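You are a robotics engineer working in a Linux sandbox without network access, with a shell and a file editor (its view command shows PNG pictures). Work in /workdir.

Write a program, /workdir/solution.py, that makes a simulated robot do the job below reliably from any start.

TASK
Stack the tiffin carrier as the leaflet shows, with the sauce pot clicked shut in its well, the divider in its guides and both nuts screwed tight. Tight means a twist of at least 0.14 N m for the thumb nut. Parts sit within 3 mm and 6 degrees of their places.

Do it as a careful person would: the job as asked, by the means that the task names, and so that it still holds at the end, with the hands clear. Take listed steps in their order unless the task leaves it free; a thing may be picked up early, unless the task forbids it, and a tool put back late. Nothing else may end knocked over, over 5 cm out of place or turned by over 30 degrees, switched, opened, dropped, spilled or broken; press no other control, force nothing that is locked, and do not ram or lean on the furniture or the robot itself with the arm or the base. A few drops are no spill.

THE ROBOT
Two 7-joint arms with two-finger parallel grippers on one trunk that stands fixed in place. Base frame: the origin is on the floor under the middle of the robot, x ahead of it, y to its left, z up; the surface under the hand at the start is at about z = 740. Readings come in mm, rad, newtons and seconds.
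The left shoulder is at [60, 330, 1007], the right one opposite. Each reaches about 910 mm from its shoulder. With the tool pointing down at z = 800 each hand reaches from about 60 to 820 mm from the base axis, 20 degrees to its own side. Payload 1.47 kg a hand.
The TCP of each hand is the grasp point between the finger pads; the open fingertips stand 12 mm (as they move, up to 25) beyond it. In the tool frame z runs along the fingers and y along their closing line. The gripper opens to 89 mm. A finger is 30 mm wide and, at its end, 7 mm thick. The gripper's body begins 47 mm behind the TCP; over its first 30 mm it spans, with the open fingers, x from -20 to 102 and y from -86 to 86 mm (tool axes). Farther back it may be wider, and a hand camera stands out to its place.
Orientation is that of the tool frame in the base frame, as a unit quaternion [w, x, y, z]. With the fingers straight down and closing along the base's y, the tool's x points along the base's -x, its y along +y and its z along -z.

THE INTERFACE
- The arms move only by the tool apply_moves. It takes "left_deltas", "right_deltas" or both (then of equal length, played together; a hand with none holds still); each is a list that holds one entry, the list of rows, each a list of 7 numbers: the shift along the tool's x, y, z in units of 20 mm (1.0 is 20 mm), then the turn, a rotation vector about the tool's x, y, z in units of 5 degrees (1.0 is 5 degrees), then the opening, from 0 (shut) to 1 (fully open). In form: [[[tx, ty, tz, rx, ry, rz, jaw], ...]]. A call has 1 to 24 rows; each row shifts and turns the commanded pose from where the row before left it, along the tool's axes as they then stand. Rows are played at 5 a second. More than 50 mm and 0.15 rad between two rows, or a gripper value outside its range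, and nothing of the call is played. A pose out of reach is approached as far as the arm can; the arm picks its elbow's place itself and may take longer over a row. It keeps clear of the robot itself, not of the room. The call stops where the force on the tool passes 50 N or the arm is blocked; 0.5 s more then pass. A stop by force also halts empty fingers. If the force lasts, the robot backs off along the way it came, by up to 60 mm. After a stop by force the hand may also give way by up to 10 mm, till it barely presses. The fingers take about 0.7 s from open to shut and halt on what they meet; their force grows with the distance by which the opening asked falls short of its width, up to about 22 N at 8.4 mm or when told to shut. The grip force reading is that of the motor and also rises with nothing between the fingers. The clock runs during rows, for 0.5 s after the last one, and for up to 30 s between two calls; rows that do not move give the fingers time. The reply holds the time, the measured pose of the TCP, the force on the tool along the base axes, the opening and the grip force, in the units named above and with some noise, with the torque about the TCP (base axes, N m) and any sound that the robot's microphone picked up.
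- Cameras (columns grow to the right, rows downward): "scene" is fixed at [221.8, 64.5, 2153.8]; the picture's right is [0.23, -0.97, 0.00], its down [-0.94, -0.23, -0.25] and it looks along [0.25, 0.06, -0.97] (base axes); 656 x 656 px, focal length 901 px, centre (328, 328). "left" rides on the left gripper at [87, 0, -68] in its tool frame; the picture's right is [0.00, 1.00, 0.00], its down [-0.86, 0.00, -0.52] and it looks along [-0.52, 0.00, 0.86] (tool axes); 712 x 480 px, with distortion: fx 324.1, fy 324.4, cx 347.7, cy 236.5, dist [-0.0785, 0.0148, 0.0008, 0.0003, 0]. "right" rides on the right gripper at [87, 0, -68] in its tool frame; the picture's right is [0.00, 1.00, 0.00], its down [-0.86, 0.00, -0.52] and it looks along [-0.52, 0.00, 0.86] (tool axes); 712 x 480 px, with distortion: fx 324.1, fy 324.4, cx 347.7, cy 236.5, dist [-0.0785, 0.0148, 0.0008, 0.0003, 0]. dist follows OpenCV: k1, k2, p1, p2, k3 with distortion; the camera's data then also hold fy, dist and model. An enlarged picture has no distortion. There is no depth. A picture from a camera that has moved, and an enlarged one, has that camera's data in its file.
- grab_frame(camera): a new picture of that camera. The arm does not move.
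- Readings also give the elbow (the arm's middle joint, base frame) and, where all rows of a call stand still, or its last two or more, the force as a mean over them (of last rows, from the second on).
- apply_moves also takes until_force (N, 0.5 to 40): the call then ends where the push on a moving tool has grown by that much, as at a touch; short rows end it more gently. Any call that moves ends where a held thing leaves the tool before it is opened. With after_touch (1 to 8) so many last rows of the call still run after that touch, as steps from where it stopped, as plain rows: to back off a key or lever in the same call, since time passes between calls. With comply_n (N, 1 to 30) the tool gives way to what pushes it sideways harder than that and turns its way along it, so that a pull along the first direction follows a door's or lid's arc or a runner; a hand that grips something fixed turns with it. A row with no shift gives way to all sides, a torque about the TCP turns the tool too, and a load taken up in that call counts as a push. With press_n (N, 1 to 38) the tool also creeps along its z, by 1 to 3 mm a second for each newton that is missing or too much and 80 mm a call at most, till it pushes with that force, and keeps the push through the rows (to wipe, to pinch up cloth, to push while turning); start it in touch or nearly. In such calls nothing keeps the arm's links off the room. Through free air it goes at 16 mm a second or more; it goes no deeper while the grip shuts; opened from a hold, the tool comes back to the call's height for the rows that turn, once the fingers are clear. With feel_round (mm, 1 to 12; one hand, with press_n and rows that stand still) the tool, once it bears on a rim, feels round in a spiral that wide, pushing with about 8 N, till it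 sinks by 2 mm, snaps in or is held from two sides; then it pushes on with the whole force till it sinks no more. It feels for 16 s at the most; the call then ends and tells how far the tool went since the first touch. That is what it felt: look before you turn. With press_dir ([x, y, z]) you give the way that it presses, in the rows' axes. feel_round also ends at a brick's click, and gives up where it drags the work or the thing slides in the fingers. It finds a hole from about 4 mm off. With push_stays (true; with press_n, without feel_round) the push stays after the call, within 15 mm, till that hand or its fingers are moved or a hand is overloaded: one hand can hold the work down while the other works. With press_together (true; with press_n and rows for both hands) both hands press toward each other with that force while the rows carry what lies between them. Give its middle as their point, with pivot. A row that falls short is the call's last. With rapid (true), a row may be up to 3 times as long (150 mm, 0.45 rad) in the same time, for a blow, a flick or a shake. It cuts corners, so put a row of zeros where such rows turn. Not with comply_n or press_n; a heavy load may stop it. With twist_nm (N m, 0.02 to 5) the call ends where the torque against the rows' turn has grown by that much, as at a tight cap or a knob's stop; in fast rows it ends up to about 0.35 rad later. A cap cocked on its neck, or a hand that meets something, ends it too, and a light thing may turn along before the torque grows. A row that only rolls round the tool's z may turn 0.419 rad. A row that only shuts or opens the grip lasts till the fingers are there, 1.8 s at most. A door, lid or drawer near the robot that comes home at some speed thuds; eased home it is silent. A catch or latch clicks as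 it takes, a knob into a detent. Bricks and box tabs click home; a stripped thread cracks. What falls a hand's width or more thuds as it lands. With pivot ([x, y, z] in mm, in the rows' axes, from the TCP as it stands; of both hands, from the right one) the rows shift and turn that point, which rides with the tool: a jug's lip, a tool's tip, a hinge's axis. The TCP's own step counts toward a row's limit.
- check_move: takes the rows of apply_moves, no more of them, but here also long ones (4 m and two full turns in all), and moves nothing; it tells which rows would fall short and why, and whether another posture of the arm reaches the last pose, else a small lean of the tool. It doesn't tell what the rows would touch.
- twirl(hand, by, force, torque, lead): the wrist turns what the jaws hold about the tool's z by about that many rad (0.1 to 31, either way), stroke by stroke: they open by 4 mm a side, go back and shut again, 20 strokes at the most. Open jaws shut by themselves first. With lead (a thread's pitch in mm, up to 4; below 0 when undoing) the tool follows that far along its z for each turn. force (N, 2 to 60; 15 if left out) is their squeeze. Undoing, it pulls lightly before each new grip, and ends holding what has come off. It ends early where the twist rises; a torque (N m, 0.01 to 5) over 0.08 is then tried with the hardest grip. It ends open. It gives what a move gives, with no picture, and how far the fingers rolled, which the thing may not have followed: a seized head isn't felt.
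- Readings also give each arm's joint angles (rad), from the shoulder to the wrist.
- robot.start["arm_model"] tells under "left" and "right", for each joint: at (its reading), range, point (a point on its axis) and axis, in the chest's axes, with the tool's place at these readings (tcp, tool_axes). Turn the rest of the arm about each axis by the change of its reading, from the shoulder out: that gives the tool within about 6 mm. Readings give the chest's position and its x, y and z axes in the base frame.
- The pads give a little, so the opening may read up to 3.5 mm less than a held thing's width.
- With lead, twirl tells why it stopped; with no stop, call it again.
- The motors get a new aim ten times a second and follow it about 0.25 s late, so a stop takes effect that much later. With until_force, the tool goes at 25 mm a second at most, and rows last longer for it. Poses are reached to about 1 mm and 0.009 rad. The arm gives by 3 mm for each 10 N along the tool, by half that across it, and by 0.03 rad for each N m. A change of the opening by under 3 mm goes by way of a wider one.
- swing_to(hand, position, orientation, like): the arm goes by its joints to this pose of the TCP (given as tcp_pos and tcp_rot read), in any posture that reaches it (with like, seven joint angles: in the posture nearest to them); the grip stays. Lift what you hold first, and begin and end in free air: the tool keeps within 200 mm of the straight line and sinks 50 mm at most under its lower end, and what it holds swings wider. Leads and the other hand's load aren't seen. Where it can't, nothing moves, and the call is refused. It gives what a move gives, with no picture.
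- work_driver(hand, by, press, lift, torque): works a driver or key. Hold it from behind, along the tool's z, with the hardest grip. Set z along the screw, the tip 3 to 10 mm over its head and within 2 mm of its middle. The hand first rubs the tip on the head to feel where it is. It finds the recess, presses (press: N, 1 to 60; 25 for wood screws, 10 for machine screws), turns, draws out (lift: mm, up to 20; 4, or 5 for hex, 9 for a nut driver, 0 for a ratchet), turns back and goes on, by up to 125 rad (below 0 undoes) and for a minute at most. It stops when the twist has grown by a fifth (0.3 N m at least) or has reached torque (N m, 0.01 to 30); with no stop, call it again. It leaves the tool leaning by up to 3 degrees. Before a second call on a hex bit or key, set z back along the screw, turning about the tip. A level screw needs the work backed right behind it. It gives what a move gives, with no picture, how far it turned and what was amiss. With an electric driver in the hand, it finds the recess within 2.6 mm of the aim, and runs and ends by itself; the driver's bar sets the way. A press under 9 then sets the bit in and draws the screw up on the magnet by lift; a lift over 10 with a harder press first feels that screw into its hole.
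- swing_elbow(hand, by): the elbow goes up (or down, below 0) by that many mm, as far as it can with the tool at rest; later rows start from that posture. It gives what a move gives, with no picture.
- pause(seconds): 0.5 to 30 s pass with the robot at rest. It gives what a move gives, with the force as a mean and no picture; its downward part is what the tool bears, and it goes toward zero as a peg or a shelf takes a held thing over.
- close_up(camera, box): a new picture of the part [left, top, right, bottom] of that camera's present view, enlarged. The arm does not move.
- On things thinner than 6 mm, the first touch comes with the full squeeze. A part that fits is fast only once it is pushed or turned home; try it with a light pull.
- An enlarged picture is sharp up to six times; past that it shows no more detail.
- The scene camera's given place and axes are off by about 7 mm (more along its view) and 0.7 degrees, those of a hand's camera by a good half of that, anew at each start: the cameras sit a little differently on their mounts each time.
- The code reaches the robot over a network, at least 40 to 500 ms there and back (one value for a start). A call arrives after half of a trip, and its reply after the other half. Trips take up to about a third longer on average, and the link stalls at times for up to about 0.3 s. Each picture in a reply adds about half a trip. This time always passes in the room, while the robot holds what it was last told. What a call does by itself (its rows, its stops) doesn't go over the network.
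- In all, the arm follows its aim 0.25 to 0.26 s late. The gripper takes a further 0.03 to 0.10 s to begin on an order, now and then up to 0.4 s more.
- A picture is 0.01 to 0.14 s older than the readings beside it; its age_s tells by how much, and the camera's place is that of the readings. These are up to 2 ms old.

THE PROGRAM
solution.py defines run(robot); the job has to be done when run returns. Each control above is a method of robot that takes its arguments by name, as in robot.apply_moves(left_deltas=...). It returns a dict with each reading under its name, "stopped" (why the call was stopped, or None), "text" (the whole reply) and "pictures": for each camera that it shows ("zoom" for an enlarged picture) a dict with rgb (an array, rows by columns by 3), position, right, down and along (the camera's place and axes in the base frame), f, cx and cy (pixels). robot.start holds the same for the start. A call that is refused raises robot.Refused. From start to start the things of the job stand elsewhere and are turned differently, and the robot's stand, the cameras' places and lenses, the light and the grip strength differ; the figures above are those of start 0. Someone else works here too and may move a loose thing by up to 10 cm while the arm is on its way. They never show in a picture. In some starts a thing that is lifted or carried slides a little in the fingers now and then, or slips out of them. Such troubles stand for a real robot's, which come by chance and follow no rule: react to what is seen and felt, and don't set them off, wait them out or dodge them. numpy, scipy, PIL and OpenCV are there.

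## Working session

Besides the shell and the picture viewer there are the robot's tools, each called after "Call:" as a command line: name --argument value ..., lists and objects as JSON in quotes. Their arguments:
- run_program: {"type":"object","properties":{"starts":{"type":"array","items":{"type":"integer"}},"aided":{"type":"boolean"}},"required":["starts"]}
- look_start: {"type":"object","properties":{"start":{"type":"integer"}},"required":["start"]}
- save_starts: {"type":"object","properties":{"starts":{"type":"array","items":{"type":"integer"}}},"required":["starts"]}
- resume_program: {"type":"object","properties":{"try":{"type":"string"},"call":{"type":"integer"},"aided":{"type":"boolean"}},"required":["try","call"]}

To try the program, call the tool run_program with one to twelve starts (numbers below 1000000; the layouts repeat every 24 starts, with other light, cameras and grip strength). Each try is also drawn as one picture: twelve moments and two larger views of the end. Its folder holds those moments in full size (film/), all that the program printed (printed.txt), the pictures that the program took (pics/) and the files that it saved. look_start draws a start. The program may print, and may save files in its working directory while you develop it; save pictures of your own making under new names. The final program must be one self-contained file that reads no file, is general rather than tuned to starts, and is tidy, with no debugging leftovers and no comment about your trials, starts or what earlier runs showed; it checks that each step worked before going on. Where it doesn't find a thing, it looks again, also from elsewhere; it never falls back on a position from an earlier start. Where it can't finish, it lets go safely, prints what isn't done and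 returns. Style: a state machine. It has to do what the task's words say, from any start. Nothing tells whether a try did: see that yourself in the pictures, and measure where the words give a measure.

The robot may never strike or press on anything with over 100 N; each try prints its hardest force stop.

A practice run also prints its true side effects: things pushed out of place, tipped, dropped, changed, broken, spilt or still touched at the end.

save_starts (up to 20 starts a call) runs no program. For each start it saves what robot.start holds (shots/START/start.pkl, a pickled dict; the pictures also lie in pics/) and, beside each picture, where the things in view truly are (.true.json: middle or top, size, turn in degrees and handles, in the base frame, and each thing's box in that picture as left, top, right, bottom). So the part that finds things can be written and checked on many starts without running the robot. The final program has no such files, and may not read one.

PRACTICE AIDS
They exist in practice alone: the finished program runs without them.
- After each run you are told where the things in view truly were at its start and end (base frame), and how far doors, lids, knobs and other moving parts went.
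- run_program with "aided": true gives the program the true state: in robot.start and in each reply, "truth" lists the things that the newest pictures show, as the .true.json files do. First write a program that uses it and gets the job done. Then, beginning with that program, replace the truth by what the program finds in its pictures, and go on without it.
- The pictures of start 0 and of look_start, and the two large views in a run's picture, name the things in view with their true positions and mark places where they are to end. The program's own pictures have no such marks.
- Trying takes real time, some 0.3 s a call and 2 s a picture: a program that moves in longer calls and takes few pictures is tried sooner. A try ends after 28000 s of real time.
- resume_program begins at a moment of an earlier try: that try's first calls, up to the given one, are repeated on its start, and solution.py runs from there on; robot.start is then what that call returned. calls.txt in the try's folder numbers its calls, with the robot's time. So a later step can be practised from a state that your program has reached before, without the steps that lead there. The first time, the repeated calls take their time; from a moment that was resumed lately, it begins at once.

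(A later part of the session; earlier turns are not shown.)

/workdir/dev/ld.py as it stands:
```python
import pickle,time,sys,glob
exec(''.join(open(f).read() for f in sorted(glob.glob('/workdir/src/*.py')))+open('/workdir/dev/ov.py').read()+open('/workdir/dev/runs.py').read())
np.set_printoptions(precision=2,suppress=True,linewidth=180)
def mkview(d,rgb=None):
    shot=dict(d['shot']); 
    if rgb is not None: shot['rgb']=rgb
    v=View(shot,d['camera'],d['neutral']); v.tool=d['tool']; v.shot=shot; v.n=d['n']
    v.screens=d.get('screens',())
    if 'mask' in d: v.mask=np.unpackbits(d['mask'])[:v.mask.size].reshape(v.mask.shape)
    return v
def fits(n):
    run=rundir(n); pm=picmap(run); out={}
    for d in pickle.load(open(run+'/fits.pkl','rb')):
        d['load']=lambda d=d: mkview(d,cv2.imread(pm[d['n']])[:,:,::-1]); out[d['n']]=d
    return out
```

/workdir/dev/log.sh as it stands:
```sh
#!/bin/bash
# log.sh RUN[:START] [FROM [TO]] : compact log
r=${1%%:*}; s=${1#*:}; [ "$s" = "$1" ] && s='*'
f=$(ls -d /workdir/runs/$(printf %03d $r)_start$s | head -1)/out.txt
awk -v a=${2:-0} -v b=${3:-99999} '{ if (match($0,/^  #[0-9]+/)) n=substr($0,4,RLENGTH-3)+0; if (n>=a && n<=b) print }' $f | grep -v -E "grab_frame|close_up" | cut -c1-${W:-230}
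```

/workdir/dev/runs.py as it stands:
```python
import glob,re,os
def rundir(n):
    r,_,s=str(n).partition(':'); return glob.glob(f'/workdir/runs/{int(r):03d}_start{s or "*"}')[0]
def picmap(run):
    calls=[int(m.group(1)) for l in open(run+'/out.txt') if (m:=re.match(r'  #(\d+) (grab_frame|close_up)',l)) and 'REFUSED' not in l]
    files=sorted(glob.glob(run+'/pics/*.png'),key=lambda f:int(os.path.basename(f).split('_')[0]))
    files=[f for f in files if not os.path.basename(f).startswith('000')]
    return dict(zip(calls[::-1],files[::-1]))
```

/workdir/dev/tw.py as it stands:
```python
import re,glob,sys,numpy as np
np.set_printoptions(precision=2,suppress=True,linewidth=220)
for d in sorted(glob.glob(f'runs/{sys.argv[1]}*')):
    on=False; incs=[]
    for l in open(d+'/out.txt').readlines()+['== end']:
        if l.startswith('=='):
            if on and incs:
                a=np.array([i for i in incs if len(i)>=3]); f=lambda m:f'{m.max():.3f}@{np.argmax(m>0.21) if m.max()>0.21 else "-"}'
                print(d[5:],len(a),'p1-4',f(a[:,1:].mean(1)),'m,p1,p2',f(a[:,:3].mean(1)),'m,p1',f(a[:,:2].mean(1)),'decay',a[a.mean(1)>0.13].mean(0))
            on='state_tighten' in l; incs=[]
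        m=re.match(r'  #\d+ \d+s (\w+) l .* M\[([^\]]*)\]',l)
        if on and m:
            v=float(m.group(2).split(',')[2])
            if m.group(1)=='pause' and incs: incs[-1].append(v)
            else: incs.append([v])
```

```bash
cd /workdir && W=210 dev/log.sh 25:74 690 805 | cut -c1-210
```

```text
  #690 964s apply2 l [633.3, 97.4, 1026.0] w30.6 F[0.0, -0.1, -0.3] M[0.01, 0.0, -0.02]  
  #691 966s apply2 l [633.1, 97.1, 1026.0] w88.7 F[-0.04, 0.14, -0.18] M[0.03, -0.02, 0.0]  
  #692 968s swing l [576.9, 180.2, 1024.9] w88.7 F[-1.0, -0.8, 0.2] M[0.03, 0.04, 0.01]  
  #693 969s apply1 l [577.2, 180.3, 1016.0] w88.7 F[0.1, 0.0, 0.1] M[-0.02, -0.02, -0.01]  
  #694 970s pause l [577.1, 180.1, 1016.1] w88.7 F[0.09, 0.02, 0.0] M[0.03, 0.0, 0.04]  
 FIT fit_level carrier_edges #696 at [612.36 163.2  740.  ] yaw 107.4 tilt 0.0 moved [0.25 1.26 0.  ] [0.  0.  0.3] agree 0.65
== state_find_part step 9 call 696 real 1848
  #697 971s apply1 l [576.9, 180.7, 1025.8] w88.7 F[-0.1, 0.2, 0.2] M[0.05, 0.0, 0.01]  
  #698 973s swing l [796.4, 47.3, 1024.4] w88.7 F[0.3, 0.3, 0.9] M[-0.04, -0.03, 0.02]  
  #699 974s apply1 l [796.2, 47.5, 1018.1] w88.7 F[0.0, -0.5, 0.7] M[-0.04, 0.01, -0.04]  
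  #700 975s pause l [795.7, 47.5, 1016.5] w88.7 F[-0.04, -0.27, -0.03] M[0.01, 0.01, 0.0]  
 SPOT #701 nut: [829.  22.]
 FIT fit_level nut_edges #702 at [829.13  20.7  740.  ] yaw 90.0 tilt 0.0 moved [-0.12 -0.8   0.  ] [0. 0. 0.] agree 1.00
  #703 977s apply1 l [794.6, 48.4, 1023.7] w88.7 F[0.9, -0.7, -0.2] M[-0.02, -0.01, 0.02]  
  #704 978s apply1 l [794.6, 48.6, 1024.9] w88.7 F[-0.2, -0.5, -0.2] M[-0.02, 0.0, 0.02]  
  #705 980s swing l [608.5, 45.0, 1024.8] w88.7 F[0.2, 0.2, -0.1] M[0.01, 0.01, 0.04]  
  #706 981s apply1 l [608.4, 44.1, 1016.6] w88.7 F[-0.9, -0.3, -0.4] M[-0.01, -0.04, -0.02]  
  #707 982s pause l [608.2, 43.8, 1016.6] w88.7 F[0.03, 0.26, 0.04] M[-0.02, 0.01, -0.01]  
== state_pick step 9 call 708 real 1866
 PICK left lean 40 skew 0 at [819.85  20.7  775.92] heading 0 gap 17.2 relay [640.  20.]
  #709 984s apply2 l [608.2, 43.8, 1016.6] w42.8 F[0.02, -0.27, -0.06] M[0.0, 0.0, 0.01]  
  #710 985s apply1 l [608.6, 43.8, 1025.7] w42.8 F[-0.3, 1.5, -1.0] M[-0.04, 0.01, -0.01]  
  #711 986s swing l [784.2, 20.8, 1025.2] w42.8 F[0.6, 0.2, -0.6] M[0.0, 0.02, 0.0]  
  #712 989s apply9 l [785.9, 20.7, 819.2] w42.8 F[0.7, -0.2, 0.4] M[0.03, -0.01, 0.01]  
  #713 990s pause l [785.2, 20.8, 818.6] w42.8 F[-0.16, -0.07, -0.23] M[0.01, 0.01, 0.0]  
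 FIT fit_level nut_edges #714 at [828.65  20.6  740.  ] yaw 90.0 tilt 0.0 moved [-0.48 -0.1   0.  ] [0. 0. 0.] agree 0.06
!! TROUBLE state_pick the nut is no longer where it was
PICK: the nut is no longer where it was
== state_recover step 9 call 714 real 1876
  #715 991s apply2 l [785.1, 20.8, 818.2] w50.7 F[0.27, -0.15, 0.16] M[-0.01, -0.01, -0.01]  
  #716 994s apply9 l [784.5, 20.2, 1025.1] w50.7 F[-0.1, -0.2, -0.8] M[0.02, -0.01, 0.02]  
== state_find_carrier step 9 call 716 real 1879
  #717 995s apply2 l [784.6, 20.4, 1024.8] w88.9 F[0.17, -0.38, 0.21] M[0.01, -0.01, 0.0]  
  #718 997s swing l [577.1, 180.9, 1024.4] w88.9 F[0.1, 0.7, 0.5] M[-0.01, 0.01, -0.03]  
  #719 998s apply1 l [577.3, 180.1, 1017.0] w88.9 F[0.0, 0.4, 0.5] M[-0.01, -0.01, 0.03]  
  #720 999s pause l [577.4, 180.5, 1017.1] w88.9 F[0.22, -0.11, 0.08] M[0.0, 0.0, 0.01]  
 FIT fit_level carrier_edges #722 at [612.61 162.8  740.  ] yaw 107.4 tilt 0.0 moved [0.24 1.23 0.  ] [0.   0.   0.49] agree 0.70
== state_find_part step 9 call 722 real 1889
  #723 1000s apply1 l [577.8, 180.6, 1025.6] w88.9 F[-0.6, 0.1, 0.6] M[0.04, 0.03, 0.0]  
  #724 1003s swing l [795.4, 41.5, 1024.6] w88.9 F[0.0, -0.3, -0.1] M[0.01, 0.01, -0.01]  
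  #725 1003s apply1 l [794.3, 41.1, 1017.8] w88.9 F[-0.2, 0.4, -0.3] M[0.01, 0.01, -0.01]  
  #726 1004s pause l [794.3, 41.3, 1016.8] w88.9 F[0.04, -0.03, 0.15] M[0.05, 0.0, -0.03]  
 SPOT #727 nut: [842.  90.]
  #728 1006s apply1 l [793.1, 41.2, 1025.1] w88.9 F[-0.8, -0.5, -0.9] M[0.0, -0.03, 0.02]  
  #729 1006s swing l [806.2, 106.9, 1024.5] w88.9 F[0.1, 0.5, 0.3] M[-0.01, 0.03, -0.02]  
  #730 1007s apply1 l [806.4, 107.0, 1016.7] w88.9 F[0.0, 0.3, -0.6] M[0.01, 0.01, 0.01]  
  #731 1008s pause l [806.3, 107.1, 1016.8] w88.9 F[0.08, -0.22, -0.2] M[0.01, -0.01, 0.0]  
 FIT fit_level nut_edges #733 at [841.68  89.96 740.  ] yaw 90.0 tilt 0.0 moved [0.18 0.21 0.  ] [0. 0. 0.] agree 1.00
  #734 1010s apply1 l [806.3, 107.1, 1024.6] w88.9 F[0.8, 1.1, -0.9] M[-0.01, 0.02, -0.01]  
  #735 1012s swing l [608.9, 44.6, 1025.2] w88.9 F[-0.1, -0.2, -0.3] M[-0.02, 0.0, 0.01]  
  #736 1013s apply1 l [609.0, 44.6, 1016.8] w88.9 F[-0.8, -0.2, 0.3] M[0.05, 0.0, -0.01]  
  #737 1014s pause l [608.7, 44.2, 1016.0] w88.9 F[-0.11, 0.13, 0.02] M[-0.01, -0.01, 0.01]  
== state_pick step 9 call 738 real 1913
 PICK left lean 30 skew 0 at [836.89  89.96 776.29] heading 0 gap 9.0 relay [640.  20.]
  #739 1016s apply2 l [608.8, 44.4, 1016.0] w42.7 F[0.2, 0.01, 0.05] M[-0.02, -0.01, 0.0]  
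  #740 1017s apply1 l [608.5, 44.4, 1025.4] w42.7 F[0.2, -0.6, -0.3] M[-0.03, 0.0, -0.01]  
  #741 1019s swing l [805.5, 91.8, 1024.2] w42.7 F[0.3, 0.4, 0.2] M[-0.03, -0.02, 0.0]  
  #742 1021s apply9 l [808.3, 90.7, 822.7] w42.7 F[-0.3, 0.1, 0.7] M[-0.01, 0.0, -0.01]  
  #743 1022s pause l [807.6, 90.1, 823.0] w42.7 F[0.18, 0.0, 0.0] M[-0.02, 0.0, 0.0]  
 FIT fit_level nut_edges #744 at [841.43  89.42 740.  ] yaw 90.0 tilt 0.0 moved [-0.25 -0.55  0.  ] [0. 0. 0.] agree 1.00
  #745 1023s apply2 l [818.3, 89.0, 805.7] w42.7 F[0.5, -0.3, 0.1] M[-0.03, -0.05, 0.0]  
  #746 1025s apply7 l [840.9, 82.6, 791.8] w42.7 F[0.5, -0.7, 0.5] M[-0.01, 0.02, 0.0] {'until_force': 6} the left forearm leant on something, up to 25 N
   miss [ 4.26 -6.82 15.51]
  #747 1027s apply2 l [840.4, 81.5, 791.9] w0.0 F[0.02, 0.04, -0.09] M[-0.02, -0.01, 0.04]  the left forearm leant on something, up to 26 N
!! TROUBLE state_pick the fingers closed to 0.0 mm on the nut
PICK: the fingers closed to 0.0 mm on the nut
== state_recover step 9 call 747 real 1936
  #748 1028s pause l [840.3, 81.5, 791.9] w0.0 F[-0.03, 0.21, -0.23] M[-0.01, -0.01, 0.04]  the left forearm leant on something, up to 24 N
  #749 1029s apply2 l [840.7, 81.8, 792.6] w7.8 F[0.08, 0.36, -0.17] M[-0.02, 0.0, -0.02]  the left forearm leant on something, up to 25 N
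  #750 1032s apply10 l [814.2, 95.1, 1010.6] w7.8 F[-0.1, -0.3, 0.9] M[0.02, 0.03, 0.07]  the left forearm leant on something, up to 25 N
   miss [  0.18   4.82 -14.4 ]
== state_find_carrier step 9 call 750 real 1949
  #751 1032s apply1 l [811.2, 97.1, 1024.4] w7.8 F[-0.1, 0.0, 0.8] M[0.05, 0.01, 0.01]  
  #752 1034s apply2 l [811.2, 97.1, 1024.4] w88.3 F[-0.02, -0.02, 0.17] M[0.01, -0.04, -0.02]  
  #753 1037s swing l [577.5, 180.9, 1025.2] w88.3 F[0.0, -0.6, 0.0] M[0.03, -0.05, 0.01]  
  #754 1037s apply1 l [576.6, 180.0, 1016.7] w88.3 F[-0.3, 0.5, 1.6] M[0.0, -0.03, 0.0]  
  #755 1038s pause l [576.5, 180.0, 1016.8] w88.3 F[-0.27, 0.07, 0.12] M[0.04, 0.0, -0.01]  
 FIT fit_level carrier_edges #757 at [610.22 163.96 740.  ] yaw 107.7 tilt 0.0 moved [0.02 1.93 0.  ] [0.   0.   0.16] agree 0.71
== state_find_part step 9 call 757 real 1960
  #758 1040s apply1 l [576.2, 180.2, 1025.5] w88.3 F[1.1, -0.6, 0.2] M[-0.04, -0.03, -0.02]  
  #759 1042s swing l [805.9, 107.5, 1024.9] w88.3 F[0.4, 1.0, 0.2] M[-0.01, 0.01, 0.01]  
  #760 1043s apply1 l [806.1, 107.8, 1017.7] w88.3 F[0.1, -0.1, -0.2] M[0.02, 0.03, -0.04]  
  #761 1044s pause l [806.2, 107.9, 1017.9] w88.3 F[-0.15, 0.15, 0.18] M[-0.01, -0.02, 0.0]  
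 SPOT #762 nut: [842.  90.]
 FIT fit_level nut_edges #763 at [841.58  89.91 740.  ] yaw 90.0 tilt 0.0 moved [-0.17 -0.59  0.  ] [0. 0. 0.] agree 1.00
  #764 1046s apply1 l [806.1, 107.8, 1025.4] w88.3 F[-0.5, 0.7, -0.1] M[-0.01, -0.03, -0.03]  
  #765 1049s swing l [571.3, -12.5, 1025.0] w88.3 F[0.1, -0.5, 0.0] M[0.01, 0.03, 0.0]  
  #766 1049s apply1 l [570.9, -12.6, 1015.8] w88.3 F[-0.9, -0.3, 0.7] M[-0.04, 0.03, -0.02]  
  #767 1050s pause l [570.9, -12.5, 1016.0] w88.3 F[-0.14, 0.31, -0.03] M[0.01, -0.01, 0.02]  
== state_pick step 9 call 768 real 1979
 PICK left lean 40 skew 0 at [833.54  94.55 775.92] heading -30 gap 1.5 relay [640.  20.]
  #769 1052s apply2 l [571.0, -12.5, 1016.2] w42.4 F[0.04, -0.11, -0.18] M[0.0, 0.0, 0.0]  
  #770 1053s apply1 l [570.9, -12.2, 1024.6] w42.4 F[-0.7, 0.0, -0.2] M[0.01, -0.01, -0.01]  
  #771 1055s swing l [802.7, 112.2, 1024.2] w42.4 F[-1.0, 0.4, -0.1] M[-0.04, 0.02, -0.01]  
  #772 1058s apply9 l [804.2, 113.2, 838.4] w42.4 F[-0.3, 0.2, -0.3] M[0.01, 0.02, 0.0]  the left forearm leant on something, up to 23 N | stops so far: 1 | stopped in row 9: the arm was blocked (forearm on som
!! TROUBLE state_pick the left hand was stopped: stopped in row 9 (left hand): the arm was blocked (forearm on something outside); the commanded pose is now the measured one
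PICK: the left hand was stopped: stopped in row 9 (left hand): the arm was blocked (forearm on something outside); the commanded pose is now the measured one
== state_recover step 9 call 772 real 1988
  #773 1059s pause l [804.3, 113.1, 838.4] w42.4 F[0.32, 0.16, -0.26] M[0.03, 0.0, -0.04]  the left forearm leant on something, up to 6 N | stops so far: 1
  #774 1060s apply2 l [804.6, 113.6, 838.9] w50.4 F[-0.14, -0.25, -0.23] M[0.0, 0.02, 0.0]  the left forearm leant on something, up to 7 N | stops so far: 1
  #775 1062s apply8 l [805.0, 112.4, 1023.1] w50.4 F[0.4, -0.8, 0.8] M[0.05, 0.01, -0.03]  the left forearm leant on something, up to 7 N | stops so far: 1
   miss [ 0.4 -1.2 -1.9]
== state_find_carrier step 9 call 775 real 2001
  #776 1063s apply1 l [805.8, 111.1, 1022.6] w50.4 F[0.4, 0.0, -0.6] M[-0.04, -0.01, -0.03]  stops so far: 1
   miss [ 0.8 -1.3 -2.4]
  #777 1064s apply2 l [805.8, 111.0, 1022.6] w87.9 F[0.01, 0.03, 0.03] M[-0.01, 0.01, 0.02]  stops so far: 1
   miss [ 0.76 -1.33 -2.27]
  #778 1065s apply1 l [805.9, 110.2, 1023.9] w87.9 F[0.0, 0.1, 1.1] M[-0.01, 0.0, 0.0]  stops so far: 1
  #779 1067s swing l [574.9, 180.9, 1025.0] w87.9 F[-0.7, -0.4, -0.2] M[0.0, -0.02, 0.0]  stops so far: 1
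  #780 1068s apply1 l [574.7, 181.3, 1017.2] w87.9 F[0.5, 0.0, -1.3] M[-0.01, 0.01, 0.01]  stops so far: 1
  #781 1069s pause l [574.6, 181.6, 1017.1] w87.9 F[0.04, 0.05, 0.26] M[0.01, 0.0, -0.01]  stops so far: 1
 FIT fit_level carrier_edges #783 at [610.27 163.65 740.  ] yaw 107.3 tilt 0.0 moved [-0.88  3.06  0.  ] [ 0.    0.   -0.07] agree 0.75
== state_find_part step 9 call 783 real 2011
  #784 1070s apply1 l [574.3, 181.2, 1024.9] w87.9 F[-0.4, 0.4, 0.1] M[-0.01, 0.01, 0.0]  stops so far: 1
  #785 1073s swing l [805.8, 107.5, 1024.6] w87.9 F[-0.1, 0.2, -0.2] M[-0.01, 0.0, -0.02]  stops so far: 1
  #786 1074s apply1 l [806.1, 106.9, 1016.3] w87.9 F[0.6, -0.1, -0.3] M[0.01, 0.01, 0.02]  stops so far: 1
  #787 1075s pause l [806.3, 107.1, 1016.8] w87.9 F[0.16, 0.14, -0.04] M[0.03, 0.02, -0.02]  stops so far: 1
 SPOT #788 nut: [842.  90.]
 FIT fit_level nut_edges #789 at [841.76  89.88 740.  ] yaw 90.0 tilt 0.0 moved [-0.74 -0.62  0.  ] [0. 0. 0.] agree 1.00
!! TROUBLE state_find_part the nut is out of reach
FIND_PART: the nut is out of reach
== state_recover step 9 call 789 real 2021
  #790 1077s apply2 l [806.3, 107.1, 1016.8] w87.9 F[-0.31, -0.04, 0.08] M[0.01, -0.02, -0.01]  stops so far: 1
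  #791 1078s apply1 l [806.3, 107.6, 1024.7] w87.9 F[0.2, -0.9, 0.8] M[0.01, 0.01, 0.02]  stops so far: 1
== state_find_carrier step 9 call 791 real 2024
  #792 1080s swing l [574.7, 181.5, 1024.8] w87.9 F[0.3, 0.2, -0.5] M[-0.02, 0.02, -0.02]  stops so far: 1
  #793 1081s apply1 l [573.9, 181.1, 1016.5] w87.9 F[1.4, -0.2, -0.7] M[0.01, 0.01, 0.02]  stops so far: 1
  #794 1082s pause l [574.1, 181.1, 1016.5] w87.9 F[0.08, 0.08, 0.19] M[-0.01, 0.03, 0.0]  stops so far: 1
 FIT fit_level carrier_edges #796 at [610.16 163.75 740.  ] yaw 107.3 tilt 0.0 moved [-0.97  3.16  0.  ] [0.   0.   0.07] agree 0.75
== state_find_part step 9 call 796 real 2032
  #797 1083s apply1 l [572.8, 180.1, 1024.9] w87.9 F[-0.3, 0.4, -0.2] M[-0.02, 0.0, 0.0]  stops so far: 1
  #798 1086s swing l [806.1, 107.9, 1024.5] w87.9 F[-0.1, 0.9, -0.4] M[-0.02, 0.01, 0.03]  stops so far: 1
  #799 1086s apply1 l [806.3, 107.7, 1017.1] w87.9 F[0.1, 0.3, 0.1] M[-0.01, 0.02, 0.01]  stops so far: 1
  #800 1087s pause l [806.3, 107.8, 1017.1] w87.9 F[0.19, -0.12, -0.25] M[0.01, 0.01, -0.03]  stops so far: 1
 SPOT #801 nut: [841.  90.]
 FIT fit_level nut_edges #802 at [841.37  89.57 740.  ] yaw 90.0 tilt 0.0 moved [ 0.37 -0.18  0.  ] [0. 0. 0.] agree 1.00
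!! TROUBLE state_find_part the nut is out of reach
FIND_PART: the nut is out of reach
== state_recover step 9 call 802 real 2042
  #803 1090s apply2 l [806.3, 107.8, 1017.1] w87.9 F[-0.14, 0.33, 0.21] M[0.0, -0.04, -0.02]  stops so far: 1
  #804 1090s apply1 l [806.2, 107.7, 1025.4] w87.9 F[0.9, -0.1, 0.5] M[-0.02, -0.01, 0.02]  stops so far: 1
== state_find_carrier step 9 call 804 real 2044
  #805 1093s swing l [574.5, 180.9, 1024.7] w87.9 F[0.1, 0.8, 0.9] M[0.03, 0.01, -0.01]  stops so far: 1
```

```bash
cd /workdir && cat dev/sh.py | head -50; cat dev/log.sh; cat dev/lj.py; ls runs/025_start74 | head -20; ls runs/025_start74/*.pkl | tail -20
```

```text
import sys,cv2,numpy as np,glob
exec(open('/workdir/dev/ov.py').read()+open('/workdir/dev/runs.py').read())
run=rundir(sys.argv[1]); pm=picmap(run); ims=[]; cols=2; w=None
for a in sys.argv[2:]:
    if a[0]=='c': cols=int(a[1:]); continue
    if a[0]=='w': w=int(a[1:]); continue
    if a[0]=='@': run=rundir(a[1:]); pm=picmap(run); continue
    raw=a[0]=='r'; n=int(a.lstrip('r'))
    f=[] if raw else sorted(glob.glob(f'{run}/f{n:04d}_*.jpg'))
    if f: i=cv2.imread(f[-1])
    else: i=cv2.imread(pm[n]); i=np.clip(i*1.35,0,255).astype(np.uint8)
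    cv2.putText(i,a,(5,20),0,0.7,(255,0,255),2); ims.append(i)
sheet(ims,'/workdir/dev/o.png',cols,w)
#!/bin/bash
# log.sh RUN[:START] [FROM [TO]] : compact log
r=${1%%:*}; s=${1#*:}; [ "$s" = "$1" ] && s='*'
f=$(ls -d /workdir/runs/$(printf %03d $r)_start$s | head -1)/out.txt
awk -v a=${2:-0} -v b=${3:-99999} '{ if (match($0,/^  #[0-9]+/)) n=substr($0,4,RLENGTH-3)+0; if (n>=a && n<=b) print }' $f | grep -v -E "grab_frame|close_up" | cut -c1-${W:-230}
# exec after ld.py: loadjob(path)
class _L(pickle.Unpickler):
    def persistent_load(s,p): return None if p[0]=='robot' else State[p[1]] if p[0]=='state' else STEPS[p[1]] if p[0]=='step' else globals()[p[1]]
def loadjob(path): return _L(open(path,'rb')).load()
def truth(n):
    d=json.load(open(glob.glob(f'/workdir/shots/{n}/pics/*scene.true.json')[0])); out={}
    for f in glob.glob(f'/workdir/shots/{n}/pics/*.true.json'):
        for t in json.load(open(f))['things']: out[(t['name'],tuple(t['centre']))]=t
    return list(out.values())
import json
calls.txt
f0018_fit_level_frame_edges.jpg
f0018_fit_roughly_frame_edges.jpg
f0029_fit_level_tin_edges.jpg
f0029_fit_roughly_tin_edges.jpg
f0071_fit_level_tin_edges.jpg
f0082_fit_level_tin_edges.jpg
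f0089_fit_level_tin_edges.jpg
f0129_fit_level_carrier_edges.jpg
f0135_fit_level_tin_edges.jpg
f0146_fit_level_tin_edges.jpg
f0151_fit_level_tin_edges.jpg
f0151_read_hold_tin_edges.jpg
f0157_read_hold_tin_edges.jpg
f0158_state_align_posts.jpg
f0162_read_hold_tin_edges.jpg
f0166_read_hold_tin_edges.jpg
f0176_read_hold_tin_edges.jpg
f0181_fit_level_tin_edges.jpg
f0188_fit_level_pot_edges.jpg
runs/025_start74/s775.pkl
runs/025_start74/s783.pkl
runs/025_start74/s789.pkl
runs/025_start74/s791.pkl
runs/025_start74/s796.pkl
runs/025_start74/s802.pkl
runs/025_start74/s804.pkl
runs/025_start74/s809.pkl
runs/025_start74/s815.pkl
runs/025_start74/s817.pkl
runs/025_start74/s822.pkl
runs/025_start74/s828.pkl
runs/025_start74/s830.pkl
runs/025_start74/s835.pkl
runs/025_start74/s841.pkl
runs/025_start74/s843.pkl
runs/025_start74/s848.pkl
runs/025_start74/s854.pkl
runs/025_start74/s856.pkl
runs/025_start74/track.pkl
```

```bash
cd /workdir && ls runs/025_start74 | grep -v -E "^f0|^s[0-9]" ; ls runs/025_start74/film; grep -l "leant" runs/*/out.txt; cat dev/ld.py; cat dev/touch.py
```

```text
calls.txt
film
film.png
fits.pkl
out.txt
pics
printed.txt
room0018.png
room0140.png
room0188.png
room0228.png
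room0272.png
room0318.png
room0366.png
room0410.png
room0455.png
room0486.png
room0531.png
room0708.png
room0738.png
room0768.png
solution.py
track.pkl
00_0s.png
01_49s.png
02_91s.png
03_127s.png
04_181s.png
05_257s.png
06_399s.png
07_559s.png
08_728s.png
09_857s.png
10_1005s.png
11_1145s.png
runs/012_start5/out.txt
runs/025_start74/out.txt
import pickle,time,sys,glob
exec(''.join(open(f).read() for f in sorted(glob.glob('/workdir/src/*.py')))+open('/workdir/dev/ov.py').read()+open('/workdir/dev/runs.py').read())
np.set_printoptions(precision=2,suppress=True,linewidth=180)
def mkview(d,rgb=None):
    shot=dict(d['shot']); 
    if rgb is not None: shot['rgb']=rgb
    v=View(shot,d['camera'],d['neutral']); v.tool=d['tool']; v.shot=shot; v.n=d['n']
    v.screens=d.get('screens',())
    if 'mask' in d: v.mask=np.unpackbits(d['mask'])[:v.mask.size].reshape(v.mask.shape)
    return v
def fits(n):
    run=rundir(n); pm=picmap(run); out={}
    for d in pickle.load(open(run+'/fits.pkl','rb')):
        d['load']=lambda d=d: mkview(d,cv2.imread(pm[d['n']])[:,:,::-1]); out[d['n']]=d
    return out
"""touch.py RUN : forces over 4 N at the end of moves that expect no contact"""
import sys,glob,re,numpy as np
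for f in sorted(glob.glob(f'/workdir/runs/{int(sys.argv[1]):03d}_start*/out.txt')):
    st=''; out=[]
    for l in open(f):
        if l.startswith('=='): st=l.split()[1][6:]+l.split()[3]
        m=re.match(r'  #(\d+) \d+s (\w+) ([lr]) \[(.*?)\] w\S+ F\[(.*?)\] M\[(.*?)\] (.*)',l)
        if m and not st.startswith(('seat','tighten','screw','finish')):
            F=np.array(eval(m[5]))
            if np.linalg.norm(F-[0,0,np.clip(F[2],-2,0)])>float(sys.argv[2] if len(sys.argv)>2 else 4.5) and '{' not in m[7]: out.append(f'#{m[1]}:{st}:{m[2]}:{np.linalg.norm(F):.0f}')
    print(f.split('/')[-2],*out)
```

```bash
cd /workdir && python3 dev/touch.py 025; python3 dev/tw.py 025
```

```text
025_start72
025_start73
025_start74
025_start75
025_start76
025_start77
025_start78
025_start79
025_start80
025_start81
025_start85
025_start88
025_start72 10 p1-4 0.255@2 m,p1,p2 0.263@2 m,p1 0.270@2 decay [0.23 0.19 0.15]
025_start72 5 p1-4 0.230@3 m,p1,p2 0.237@3 m,p1 0.250@2 decay [0.22 0.2  0.16]
025_start73 7 p1-4 0.285@4 m,p1,p2 0.283@4 m,p1 0.280@5 decay [0.23 0.18 0.19]
025_start73 4 p1-4 0.305@3 m,p1,p2 0.313@3 m,p1 0.330@1 decay [0.26 0.22 0.17]
025_start74 7 p1-4 0.270@5 m,p1,p2 0.293@6 m,p1 0.335@5 decay [0.23 0.23 0.19]
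025_start75 6 p1-4 0.235@5 m,p1,p2 0.243@5 m,p1 0.260@5 decay [0.26 0.18 0.14]
025_start75 16 p1-4 0.240@3 m,p1,p2 0.230@3 m,p1 0.235@3 decay [0.19 0.18 0.15]
025_start76 16 p1-4 0.215@15 m,p1,p2 0.233@0 m,p1 0.235@0 decay [0.21 0.17 0.17]
025_start76 16 p1-4 0.210@4 m,p1,p2 0.210@- m,p1 0.225@2 decay [0.2  0.19 0.14]
025_start77 4 p1-4 0.210@3 m,p1,p2 0.233@3 m,p1 0.240@3 decay [0.23 0.17 0.18]
025_start77 7 p1-4 0.225@6 m,p1,p2 0.237@6 m,p1 0.250@6 decay [0.22 0.17 0.17]
025_start78 8 p1-4 0.285@2 m,p1,p2 0.293@1 m,p1 0.295@0 decay [0.23 0.21 0.21]
025_start78 5 p1-4 0.245@4 m,p1,p2 0.233@4 m,p1 0.240@4 decay [0.18 0.21 0.18]
025_start79 16 p1-4 0.205@- m,p1,p2 0.220@6 m,p1 0.240@5 decay [0.21 0.19 0.16]
025_start79 8 p1-4 0.205@- m,p1,p2 0.233@7 m,p1 0.245@7 decay [0.22 0.18 0.16]
025_start80 9 p1-4 0.255@8 m,p1,p2 0.267@8 m,p1 0.280@8 decay [0.22 0.19 0.18]
025_start80 6 p1-4 0.260@5 m,p1,p2 0.280@5 m,p1 0.285@3 decay [0.24 0.2  0.17]
025_start81 16 p1-4 0.205@- m,p1,p2 0.207@- m,p1 0.235@3 decay [0.21 0.17 0.15]
025_start81 16 p1-4 0.200@- m,p1,p2 0.203@- m,p1 0.210@1 decay [0.2  0.19 0.17]
025_start85 3 p1-4 0.265@2 m,p1,p2 0.247@1 m,p1 0.230@1 decay [0.22 0.19 0.2 ]
025_start85 3 p1-4 0.235@2 m,p1,p2 0.237@2 m,p1 0.265@2 decay [0.23 0.22 0.15]
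025_start88 5 p1-4 0.205@- m,p1,p2 0.237@4 m,p1 0.270@3 decay [0.24 0.18 0.16]
025_start88 5 p1-4 0.295@4 m,p1,p2 0.303@3 m,p1 0.330@3 decay [0.23 0.22 0.17]
```

View /workdir/runs/025_start74/film.png

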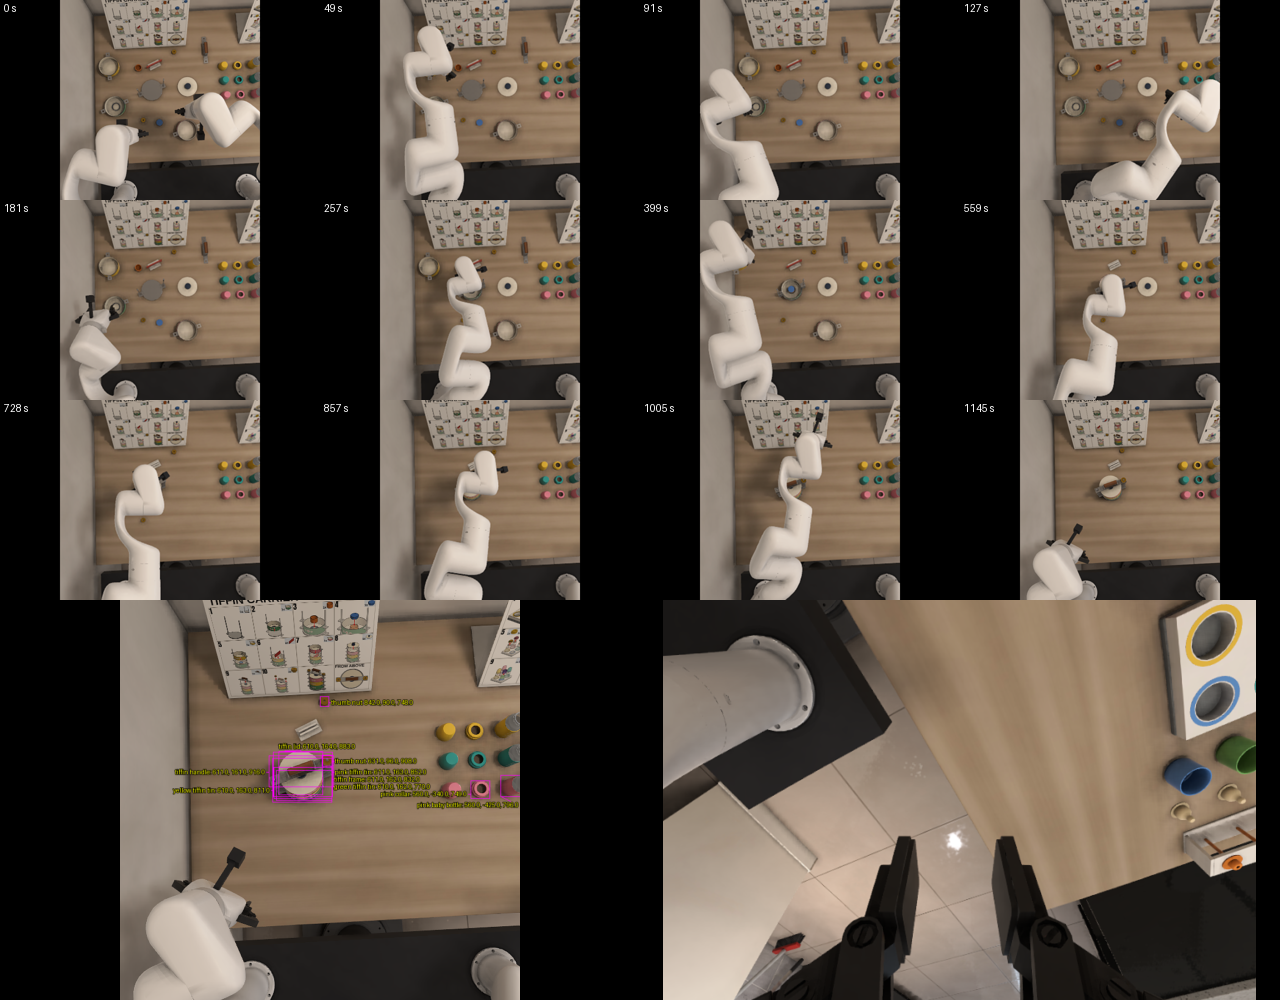

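```bash
cd /workdir && grep -n "leant" runs/012_start5/out.txt | cut -c1-220 | head; cat dev/fake.py; sed -n 1,200p dev/harness.py 2>/dev/null | head -150; ls dev
```

```text
58:  #23 53s swing l [519.6, 357.2, 1005.1] w88.8 F[0.2, -0.1, 0.6] M[-0.04, -0.01, 0.04]  the left forearm leant on something, up to 26 N | stops so far: 1 | stopped: the arm was blocked (forearm on something outside); 
"""Kinematic stand-in: ideal arm, truth instead of vision. python3 dev/fake.py [starts]"""
exec(open('/workdir/dev/ld.py').read()+open('/workdir/dev/lj.py').read())
import io,contextlib,traceback
NAMES={'tiffin frame':FRAME,'green tiffin tin':GREEN_TIN,'yellow tiffin tin':YELLOW_TIN,'pink tiffin tin':PINK_TIN,'divider':DIVIDER,'sauce pot':POT,'sauce pot stopper':STOPPER,'tiffin lid':LID,'tiffin handle':HANDLE,'thumb nut':NUT}
class Refused(Exception): pass
class Fake:
    Refused=Refused
    def __init__(s,n,jitter=0):
        s.start=pickle.load(open(f'/workdir/shots/{n}/start.pkl','rb')); s.v=dict(s.start); s.v['text']=''; s.v['stopped']=None; s.t=0; s.calls=0; s.pics=0; s.held=None; s.notes=[]
        s.things=[]
        for t in truth(n):
            k=NAMES.get(t['name']) or Kind(t['name'],'',None,((0,25,t['size'][2]),) if 'holder' not in t['name'] else ((-20,24,16),(20,24,16)))
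            s.things.append([k,level_pose([*t['centre'][:2],t['foot_top_z'][0]],t['yaw']*DEG)])
        s.small=np.zeros((8,8,3),np.uint8)
    def arm(s,side): return s.job.left if side=='left' else s.job.right
    def put(s,side,T,q):
        s.v=dict(s.v); s.v[side+'_tcp_pos']=T[:3,3]; s.v[side+'_tcp_rot']=np.roll(Rotation.from_matrix(T[:3,:3]).as_quat(),1); s.v[side+'_joint angles']=q; s.v['stopped']=None
        if s.held: s.held[0][1]=T@s.held[1]
    def pause(s,seconds): s.t+=seconds+.6; s.calls+=1; s.v=dict(s.v,stopped=None,left_ft_torque=[0,0,.3]); return s.v
    def swing_to(s,hand,position,orientation,like):
        s.t+=4; s.calls+=1; s.put(hand,pose(position,Rotation.from_quat(np.roll(orientation,-1)).as_matrix()),np.array(like)); return s.v
    def apply_moves(s,left_deltas=None,right_deltas=None,until_force=None,**k):
        side='left' if left_deltas else 'right'; a=s.arm(side); T=a.tool; q=a.reading('joint angles'); s.calls+=1; s.t+=.8; stop=None
        for r in (left_deltas or right_deltas)[0]:
            s.t+=.2; T=T@pose(np.array(r[:3])*20,turn(np.array(r[3:6])*5*DEG))
            assert np.linalg.norm(r[:3])*20<=50 and np.linalg.norm(r[3:6])*5*DEG<=(.15 if any(r[:5]) else .419),r
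            if 'twist_nm' in k and (T@s.job.released.hold)[2,3]<s.job.seat[2,3]+1.05: stop='twist'; break
            if until_force and s.held:
                floor=s.job.seat[2,3]+THREAD_RUN*(s.held[0][0] is NUT) if s.job.state in(State.ENTER,State.SEAT,State.SCREW) else TABLE_Z
                z=(T@s.held[1])[2,3]
                if z<floor: T=raised(T,floor-z); stop='touch'; break
            if np.any(r[:6]):
                p=a.posture(T)
                if p is None: s.notes.append(f'unreachable row {s.job.state.name} {s.job.step.kind.name} {T[:3,3].round()} stretch {a.linkage.stretch(T):.0f}')
                else: q=p
        s.put(side,T,q); w=r[6]*89
        if w==0 and not s.held and s.job.state is State.PICK:
            th=min((t for t in s.things if t[0] is s.job.step.kind),key=lambda t:np.linalg.norm(t[1][:3,3]-T[:3,3])); th[1]=th[1]@s.job.pick.tip; s.held=(th,inverse(T)@th[1],s.job.pick.grip.width)
        if w>0: s.held=None
        s.v[side+'_width']=s.held[2] if s.held else max(w,25*(s.job.state is State.SCREW)); s.v['stopped']=stop; return s.v
    def grab_frame(s,camera): s.pics+=1; return {'pictures':{camera:s.start['pictures'][camera]}}
    def close_up(s,camera,box): s.pics+=1; return {'pictures':{'zoom':s.start['pictures'][camera]}}
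_table=Room._table
def fake_table(room,view):
    if R.job.state is State.SURVEY and R.calls==0: return _table(room,view)
    c=room.cells; seen=view.shows(c); free=(c[...,1]<room.wall_y)&~((c[...,0]>850)&(c[...,1]>-20))
    for k,P in R.things:
        if R.held and R.held[0][1] is P: continue
        for x,r,top in k.bulk:
            for z in np.linspace(0,top,max(2,int(top/10))):
                m=moved(P,[x,0,z]); sc=(view.eye[2]-TABLE_Z)/(view.eye[2]-m[2]); free&=np.linalg.norm(c-(view.eye+sc*(m-view.eye)),axis=-1)>sc*r
    return seen,seen&free
Room._table=fake_table
def spot(view,kind): return [P for k,P in R.things if k is kind and P[2,3]<746 and view.shows(moved(P,[[0,0,10]]),20)[0]]
def spot_carrier(view,top): return spot(view,FRAME)
def fit(views,edges,guess,*a): return guess,1.0
def calibrate(views,tin): R.notes.append(f'cal{len(views)}') if len(views)<6 else 0; return 1.0
def tin_colour(view,place,least=0): return min((t for t in R.things if t[0] in TINS),key=lambda t:np.linalg.norm(t[1][:3,3]-place[:3,3]))[0]
View.share=lambda *a:0.0
def clarity(*a): return 1.0
def go(n,mod=None):
    global R
    R=Fake(n)
    if mod: mod(R)
    job=R.job=Job(R); log=[]
    sp=Job.state_pick
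    def pick():
        p=job.pick; T=job.place@p.on_part; lean=round(np.arccos(-p.on_part[2,2])/DEG)
        if p.relayed or lean or p.room_at(job.place)<8: log.append(f"{job.step.kind.name}:{p.arm.side[0]}{lean}"+(f"s{tilt_of(p.tip)/DEG:.0f}" if tilt_of(p.tip) else '')+('R' if p.relayed else '')+f"g{p.room_at(job.place):.0f}")
        return sp(job)
    job.state_pick=pick
    out=io.StringIO(); t=time.process_time()
    with contextlib.redirect_stdout(out):
        try: job.run()
        except Exception: print('X:',traceback.format_exc())
    bad=[l for l in out.getvalue().splitlines() if not l.startswith(('height','entered','slid','nut height'))]
    print(n,f'done {len(job.stacked)} t{R.t:.0f} calls {R.calls} pics {R.pics} cpu {time.process_time()-t:.0f}',' '.join(log)); 
    for l in list(dict.fromkeys(bad))[:14]+list(dict.fromkeys(R.notes))[:4]: print('      ',l)
    sys.stdout.flush()
if __name__=='__main__':
    for n in map(int,sys.argv[1:]): go(n)


# ================================================================ development harness
import re, sys, pickle, time, traceback, os, io
np.set_printoptions(precision=2, suppress=True, linewidth=200)
NAMES={'tiffin frame':FRAME,'green tiffin tin':GREEN_TIN,'yellow tiffin tin':YELLOW_TIN,'pink tiffin tin':PINK_TIN,'divider':DIVIDER,'sauce pot':POT,'sauce pot stopper':STOPPER,'tiffin lid':LID,'tiffin handle':HANDLE,'thumb nut':NUT}
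class Spy:
    def __init__(s, robot): s.r=robot; s.start=robot.start; s.Refused=robot.Refused; s.n=0; s.truth=None; s.side='left'; s.pic=0
    def __getattr__(s, name):
        f=getattr(s.r,name)
        def g(**k):
            s.n+=1
            try: r=f(**k)
            except s.r.Refused as e: print(f'  #{s.n} {name} REFUSED',e,{a:b for a,b in k.items() if 'deltas' not in a}); raise
            side=k.get('hand') or k.get('camera') or ('right' if 'right_deltas' in k else 'left' if 'left_deltas' in k else s.side); s.side=side
            if 'truth' in r: s.truth=r['truth']
            if name in('grab_frame','close_up'): print(f'  #{s.n} {name} {k.get("box","")}'); s.pic=s.n; return r
            rows=k.get(side+'_deltas',[[]])[0]; opt={a:b for a,b in k.items() if a not in('hand','position','orientation','like','seconds') and 'deltas' not in a}
            known=('t:','left_','right_','chest','left joints allow','right joints allow')
            extra=' | '.join(l for l in r['text'].split('\n') if l and not l.startswith(known))
            extra=re.sub(r' \((left|right) hand\)','',extra); extra=re.sub(r'the force on the tool changed by as much as was asked[^|]*','TOUCH ',extra)
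            if name=='swing_to':
                dq=np.array(r[side+'_joint angles'])-k['like']
                if np.abs(dq).max()>0.25 or s.n<10: extra+=f' POSTURE like {np.array(k["like"])} got {np.array(r[side+"_joint angles"])}'
            if side+'_tcp_pos' in r:
                print(f'  #{s.n} {r["t"]:.0f}s {name[:5]}{len(rows) or ""} {side[0]} {r[side+"_tcp_pos"]} w{r[side+"_width"]} F{r.get(side+"_mean force",r[side+"_wrist_force"])} M{r[side+"_ft_torque"]} {opt or ""} {extra[:400]}')
            else: print(f'  #{s.n} {name} {r["text"][:400]}')
            return r
        return g
class Saver(pickle.Pickler):
    def persistent_id(s,o):
        if isinstance(o,Spy): return ('robot',0)
        if isinstance(o,State): return ('state',o.name)
        if isinstance(o,Step): return ('step',STEPS.index(o))
        if isinstance(o,(Kind,type)) or callable(o):
            for n,v in globals().items():
                if v is o and (isinstance(o,Kind) or getattr(o,'__module__',None)==Job.__module__): return ('global',n)
class Loader(pickle.Unpickler):
    def persistent_load(s,p):
        return SPY if p[0]=='robot' else State[p[1]] if p[0]=='state' else STEPS[p[1]] if p[0]=='step' else globals()[p[1]]
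_view_init=View.__init__
def _vi(s,shot,*a,**k): _view_init(s,shot,*a,**k); s.shot=shot; s.n=SPY.pic if SPY else 0
View.__init__=_vi; SPY=None; QUIET=[0]
_fit=fit
def true_of(kind,near):
    ts=[t for t in (SPY.truth or []) if NAMES.get(t['name']) is kind] if not isinstance(SPY.truth,dict) else [t for t in SPY.truth['things'] if NAMES.get(t['name']) is kind]
    return min(ts,key=lambda t:np.linalg.norm(np.array(t['centre'][:2])-near[:2])) if ts else None
def fit(views,edges,guess,loose,fine=None,origin=None):
    place,ag=_fit(views,edges,guess,loose,fine,origin)
    if QUIET[0]: return place,ag
    who=sys._getframe(1).f_code.co_name; name=getattr(edges,'__name__','posts').replace('<lambda>','posts')
    d=inverse(guess)@place
    print(f' FIT {who} {name} #{views[-1].n} at {place[:3,3]} yaw {yaw_of(place)/DEG:.1f} tilt {tilt_of(place)/DEG:.1f} moved {place[:3,3]-guess[:3,3]} {rotvec_of(d)/DEG} agree {ag:.2f}')
    if PICTURES:
        for v in views:
            cv2.imwrite(f'f{v.n:04d}_{who}_{name}.jpg',overlay(v,[(edges,place)],v.shot['rgb']))
            keep=dict(shot={k:x for k,x in v.shot.items() if k!='rgb'},camera=v.camera,screens=v.screens,neutral=v.neutral,tool=v.tool,mask=np.packbits(v.mask),guess=guess,place=place,loose=loose,fine=fine,origin=origin,edges=name,who=who,n=v.n)
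            FITS.append(keep)
    return place,ag
FITS=[]; T0=time.time()
_calibrate=calibrate
def calibrate(views,tin):
    m0=inverse(views[0].tool)@views[0].camera; QUIET[0]=1
    try: ag=_calibrate(views,tin)
    finally: QUIET[0]=0
    d=inverse(m0)@inverse(views[0].tool)@views[0].camera
    print(f' CAL {len(views)} views agree {ag:.2f} shift {d[:3,3]} turn {rotvec_of(d)/DEG}'); return ag
_spot=spot
def spot(view,kind,*a,**k):
    f=_spot(view,kind,*a,**k); print(f' SPOT #{view.n} {kind.name}:',' '.join(f'{p[:2,3].round()}' for p in f)); return f
def dump_room(job):
    r=job.room; im=np.full(r.taken.shape+(3,),230,np.uint8); im[r.taken]=(60,60,60); im[r.gap_to_tall<0]=(0,0,200); im[:,r.cells[0,:,1]>=r.wall_y]=(200,100,0)
    cv2.imwrite(f'room{SPY.n:04d}.png',cv2.resize(im[::-1,::-1],None,fx=2,fy=2,interpolation=cv2.INTER_NEAREST))
def _wrap_state(name):
    f=getattr(Job,name)
    def g(job):
        SPY.t0=time.time()
        print(f'== {name} step {len(job.stacked)} call {SPY.n} real {time.time()-T0:.0f}')
        if SAVE:
            with open(f's{SPY.n}.pkl','wb') as o: Saver(o).dump(job)
        if name in('state_pick','state_calibrate'): dump_room(job)
        if name=='state_pick': p=job.pick; print(' PICK',p.arm.side,'lean',round(np.arccos(-p.on_part[2,2])/DEG),'skew',round(tilt_of(p.tip)/DEG),'at',(job.place@p.on_part)[:3,3],'heading',round(yaw_of(job.place@p.on_part)/DEG),'gap',round(p.room_at(job.place),1),'relay',job.spot[:2,3] if p.relayed else None)
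        if STOP and STOP(job): return State.DONE
        try: return f(job)
        except Trouble as e: print('!! TROUBLE',name,e); raise
    setattr(Job,name,g)
for _n in [n for n in vars(Job) if n.startswith('state_')]: _wrap_state(_n)
def fix_job(job):
    r=job.room
    if r.cells[0,0,0]!=WORK_X[0]:
        n=Room(); k=n.taken.shape[0]-r.taken.shape[0]; n.wall_y=r.wall_y; n.pillars=r.pillars
        n.taken[k:]=r.taken; n.gap_to_loose=n._gaps(n.taken); n.gap_to_tall=np.pad(r.gap_to_tall,((k,0),(0,0)),'edge'); r.__dict__.update(n.__dict__)
        job.stacked=[(kd,level_pose([*p[:2,3],TABLE_Z+st.z],yaw_of(p))) for (kd,p),st in zip(job.stacked,STEPS)]
    job.__dict__.setdefault('failed_picks',[])
    job.left.swivels=(30*DEG,50*DEG,70*DEG)
_ho=Job.height_over
def _height_over(s,p):
    h=_ho(s,p); print(f'   height {h:.1f} tilt {tilt_of(s.arm.tool@s.arm.load.hold)/DEG:.1f} ({sys._getframe(1).f_code.co_name})'); return h
Job.height_over=_height_over
_ch=Job.check_hold
def _check_hold(s):
    h=s.arm.load.hold; r=_ch(s); d=s.arm.load.hold@inverse(h)
    if s.arm.load.hold is not h: print('!! slid',s.arm.load.kind.name,s.state.name,d[:3,3].round(1),(rotvec_of(d)/DEG).round(1))
    return r
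Job.check_hold=_check_hold
_tc=tin_colour
def tin_colour(view,place,least=0.15):
    k=_tc(view,place,least)
    if least>0.15: print(f' TIN #{view.n}',k and k.name,[l for l in (0.4,0.5,0.6,0.7,0.8,0.9) if _tc(view,place,l)][-1:])
    return k
_tw=Arm.twist
def _twist(s):
    t=_tw(s); print(f' TWIST {t:.3f}'); return t
Arm.twist=_twist
_keep=Arm.keep_aim
def keep_aim(s,c):
    d=s.tool[:3,3]-c[:3,3]; TRACK.append((SPY.n,*d))
    if np.linalg.norm(d)>2: print('   miss',d)
    _keep(s,c)
Arm.keep_aim=keep_aim; TRACK=[]
def run(robot):
    global SPY
    real=sys.stdout; sys.stdout=open('out.txt','w',buffering=1); SPY=Spy(robot)
    try:
        if RESUME:
            job=Loader(open(RESUME,'rb')).load(); SPY.n=int(os.path.basename(RESUME)[1:-4])
            for a in(job.left,job.right): a.at_rest=False
            job.left.rest()
            fix_job(job)
        else: job=Job(SPY)
        (EXPERIMENT or Job.run)(job)
    except Exception: traceback.print_exc(file=sys.stdout); print(traceback.format_exc()[-300:],file=real)
    finally:
        pickle.dump(FITS,open('fits.pkl','wb')); pickle.dump(TRACK,open('track.pkl','wb')); sys.stdout=real
        print(''.join(l for l in open('out.txt') if l.startswith(('!!','Not done'))).replace('!! TROUBLE state_','')[-300:])
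cal0.pkl
col.py
e1.py
e2.py
e3.py
e4.py
e5.py
e6.py
ed.py
fake.py
h1.py
h2.py
harness.py
holds.pkl
holds.py
ld.py
lib0.py
lj.py
log.sh
m2.py
m3.py
m4.py
m5.py
m6.py
m7.py
m8.py
meas.py
mv.py
o.png
o2.png
ov.py
reach.py
runs.py
sh.py
t1.py
t10.py
t11.py
t12.py
t13.py
t14.py
t15.py
t16.py
t17.py
t18.py
t19.py
t2.py
t20.py
t21.py
t22.py
t23.py
t24.py
t25.py
t26.py
t27.py
t28.py
t29.py
t3.py
t4.py
t5.py
t6.py
t7.py
t8.py
t9.py
tcal.py
tcal2.py
tdet.py
tik.py
touch.py
tw.py
v1.py
v2.py
v3.py
v4.py
wides.py
x1.py
x2.py
x3.py
x4.py
x5.py
x5b.py
x6.py
x7.py
x8.py
x9.py
```

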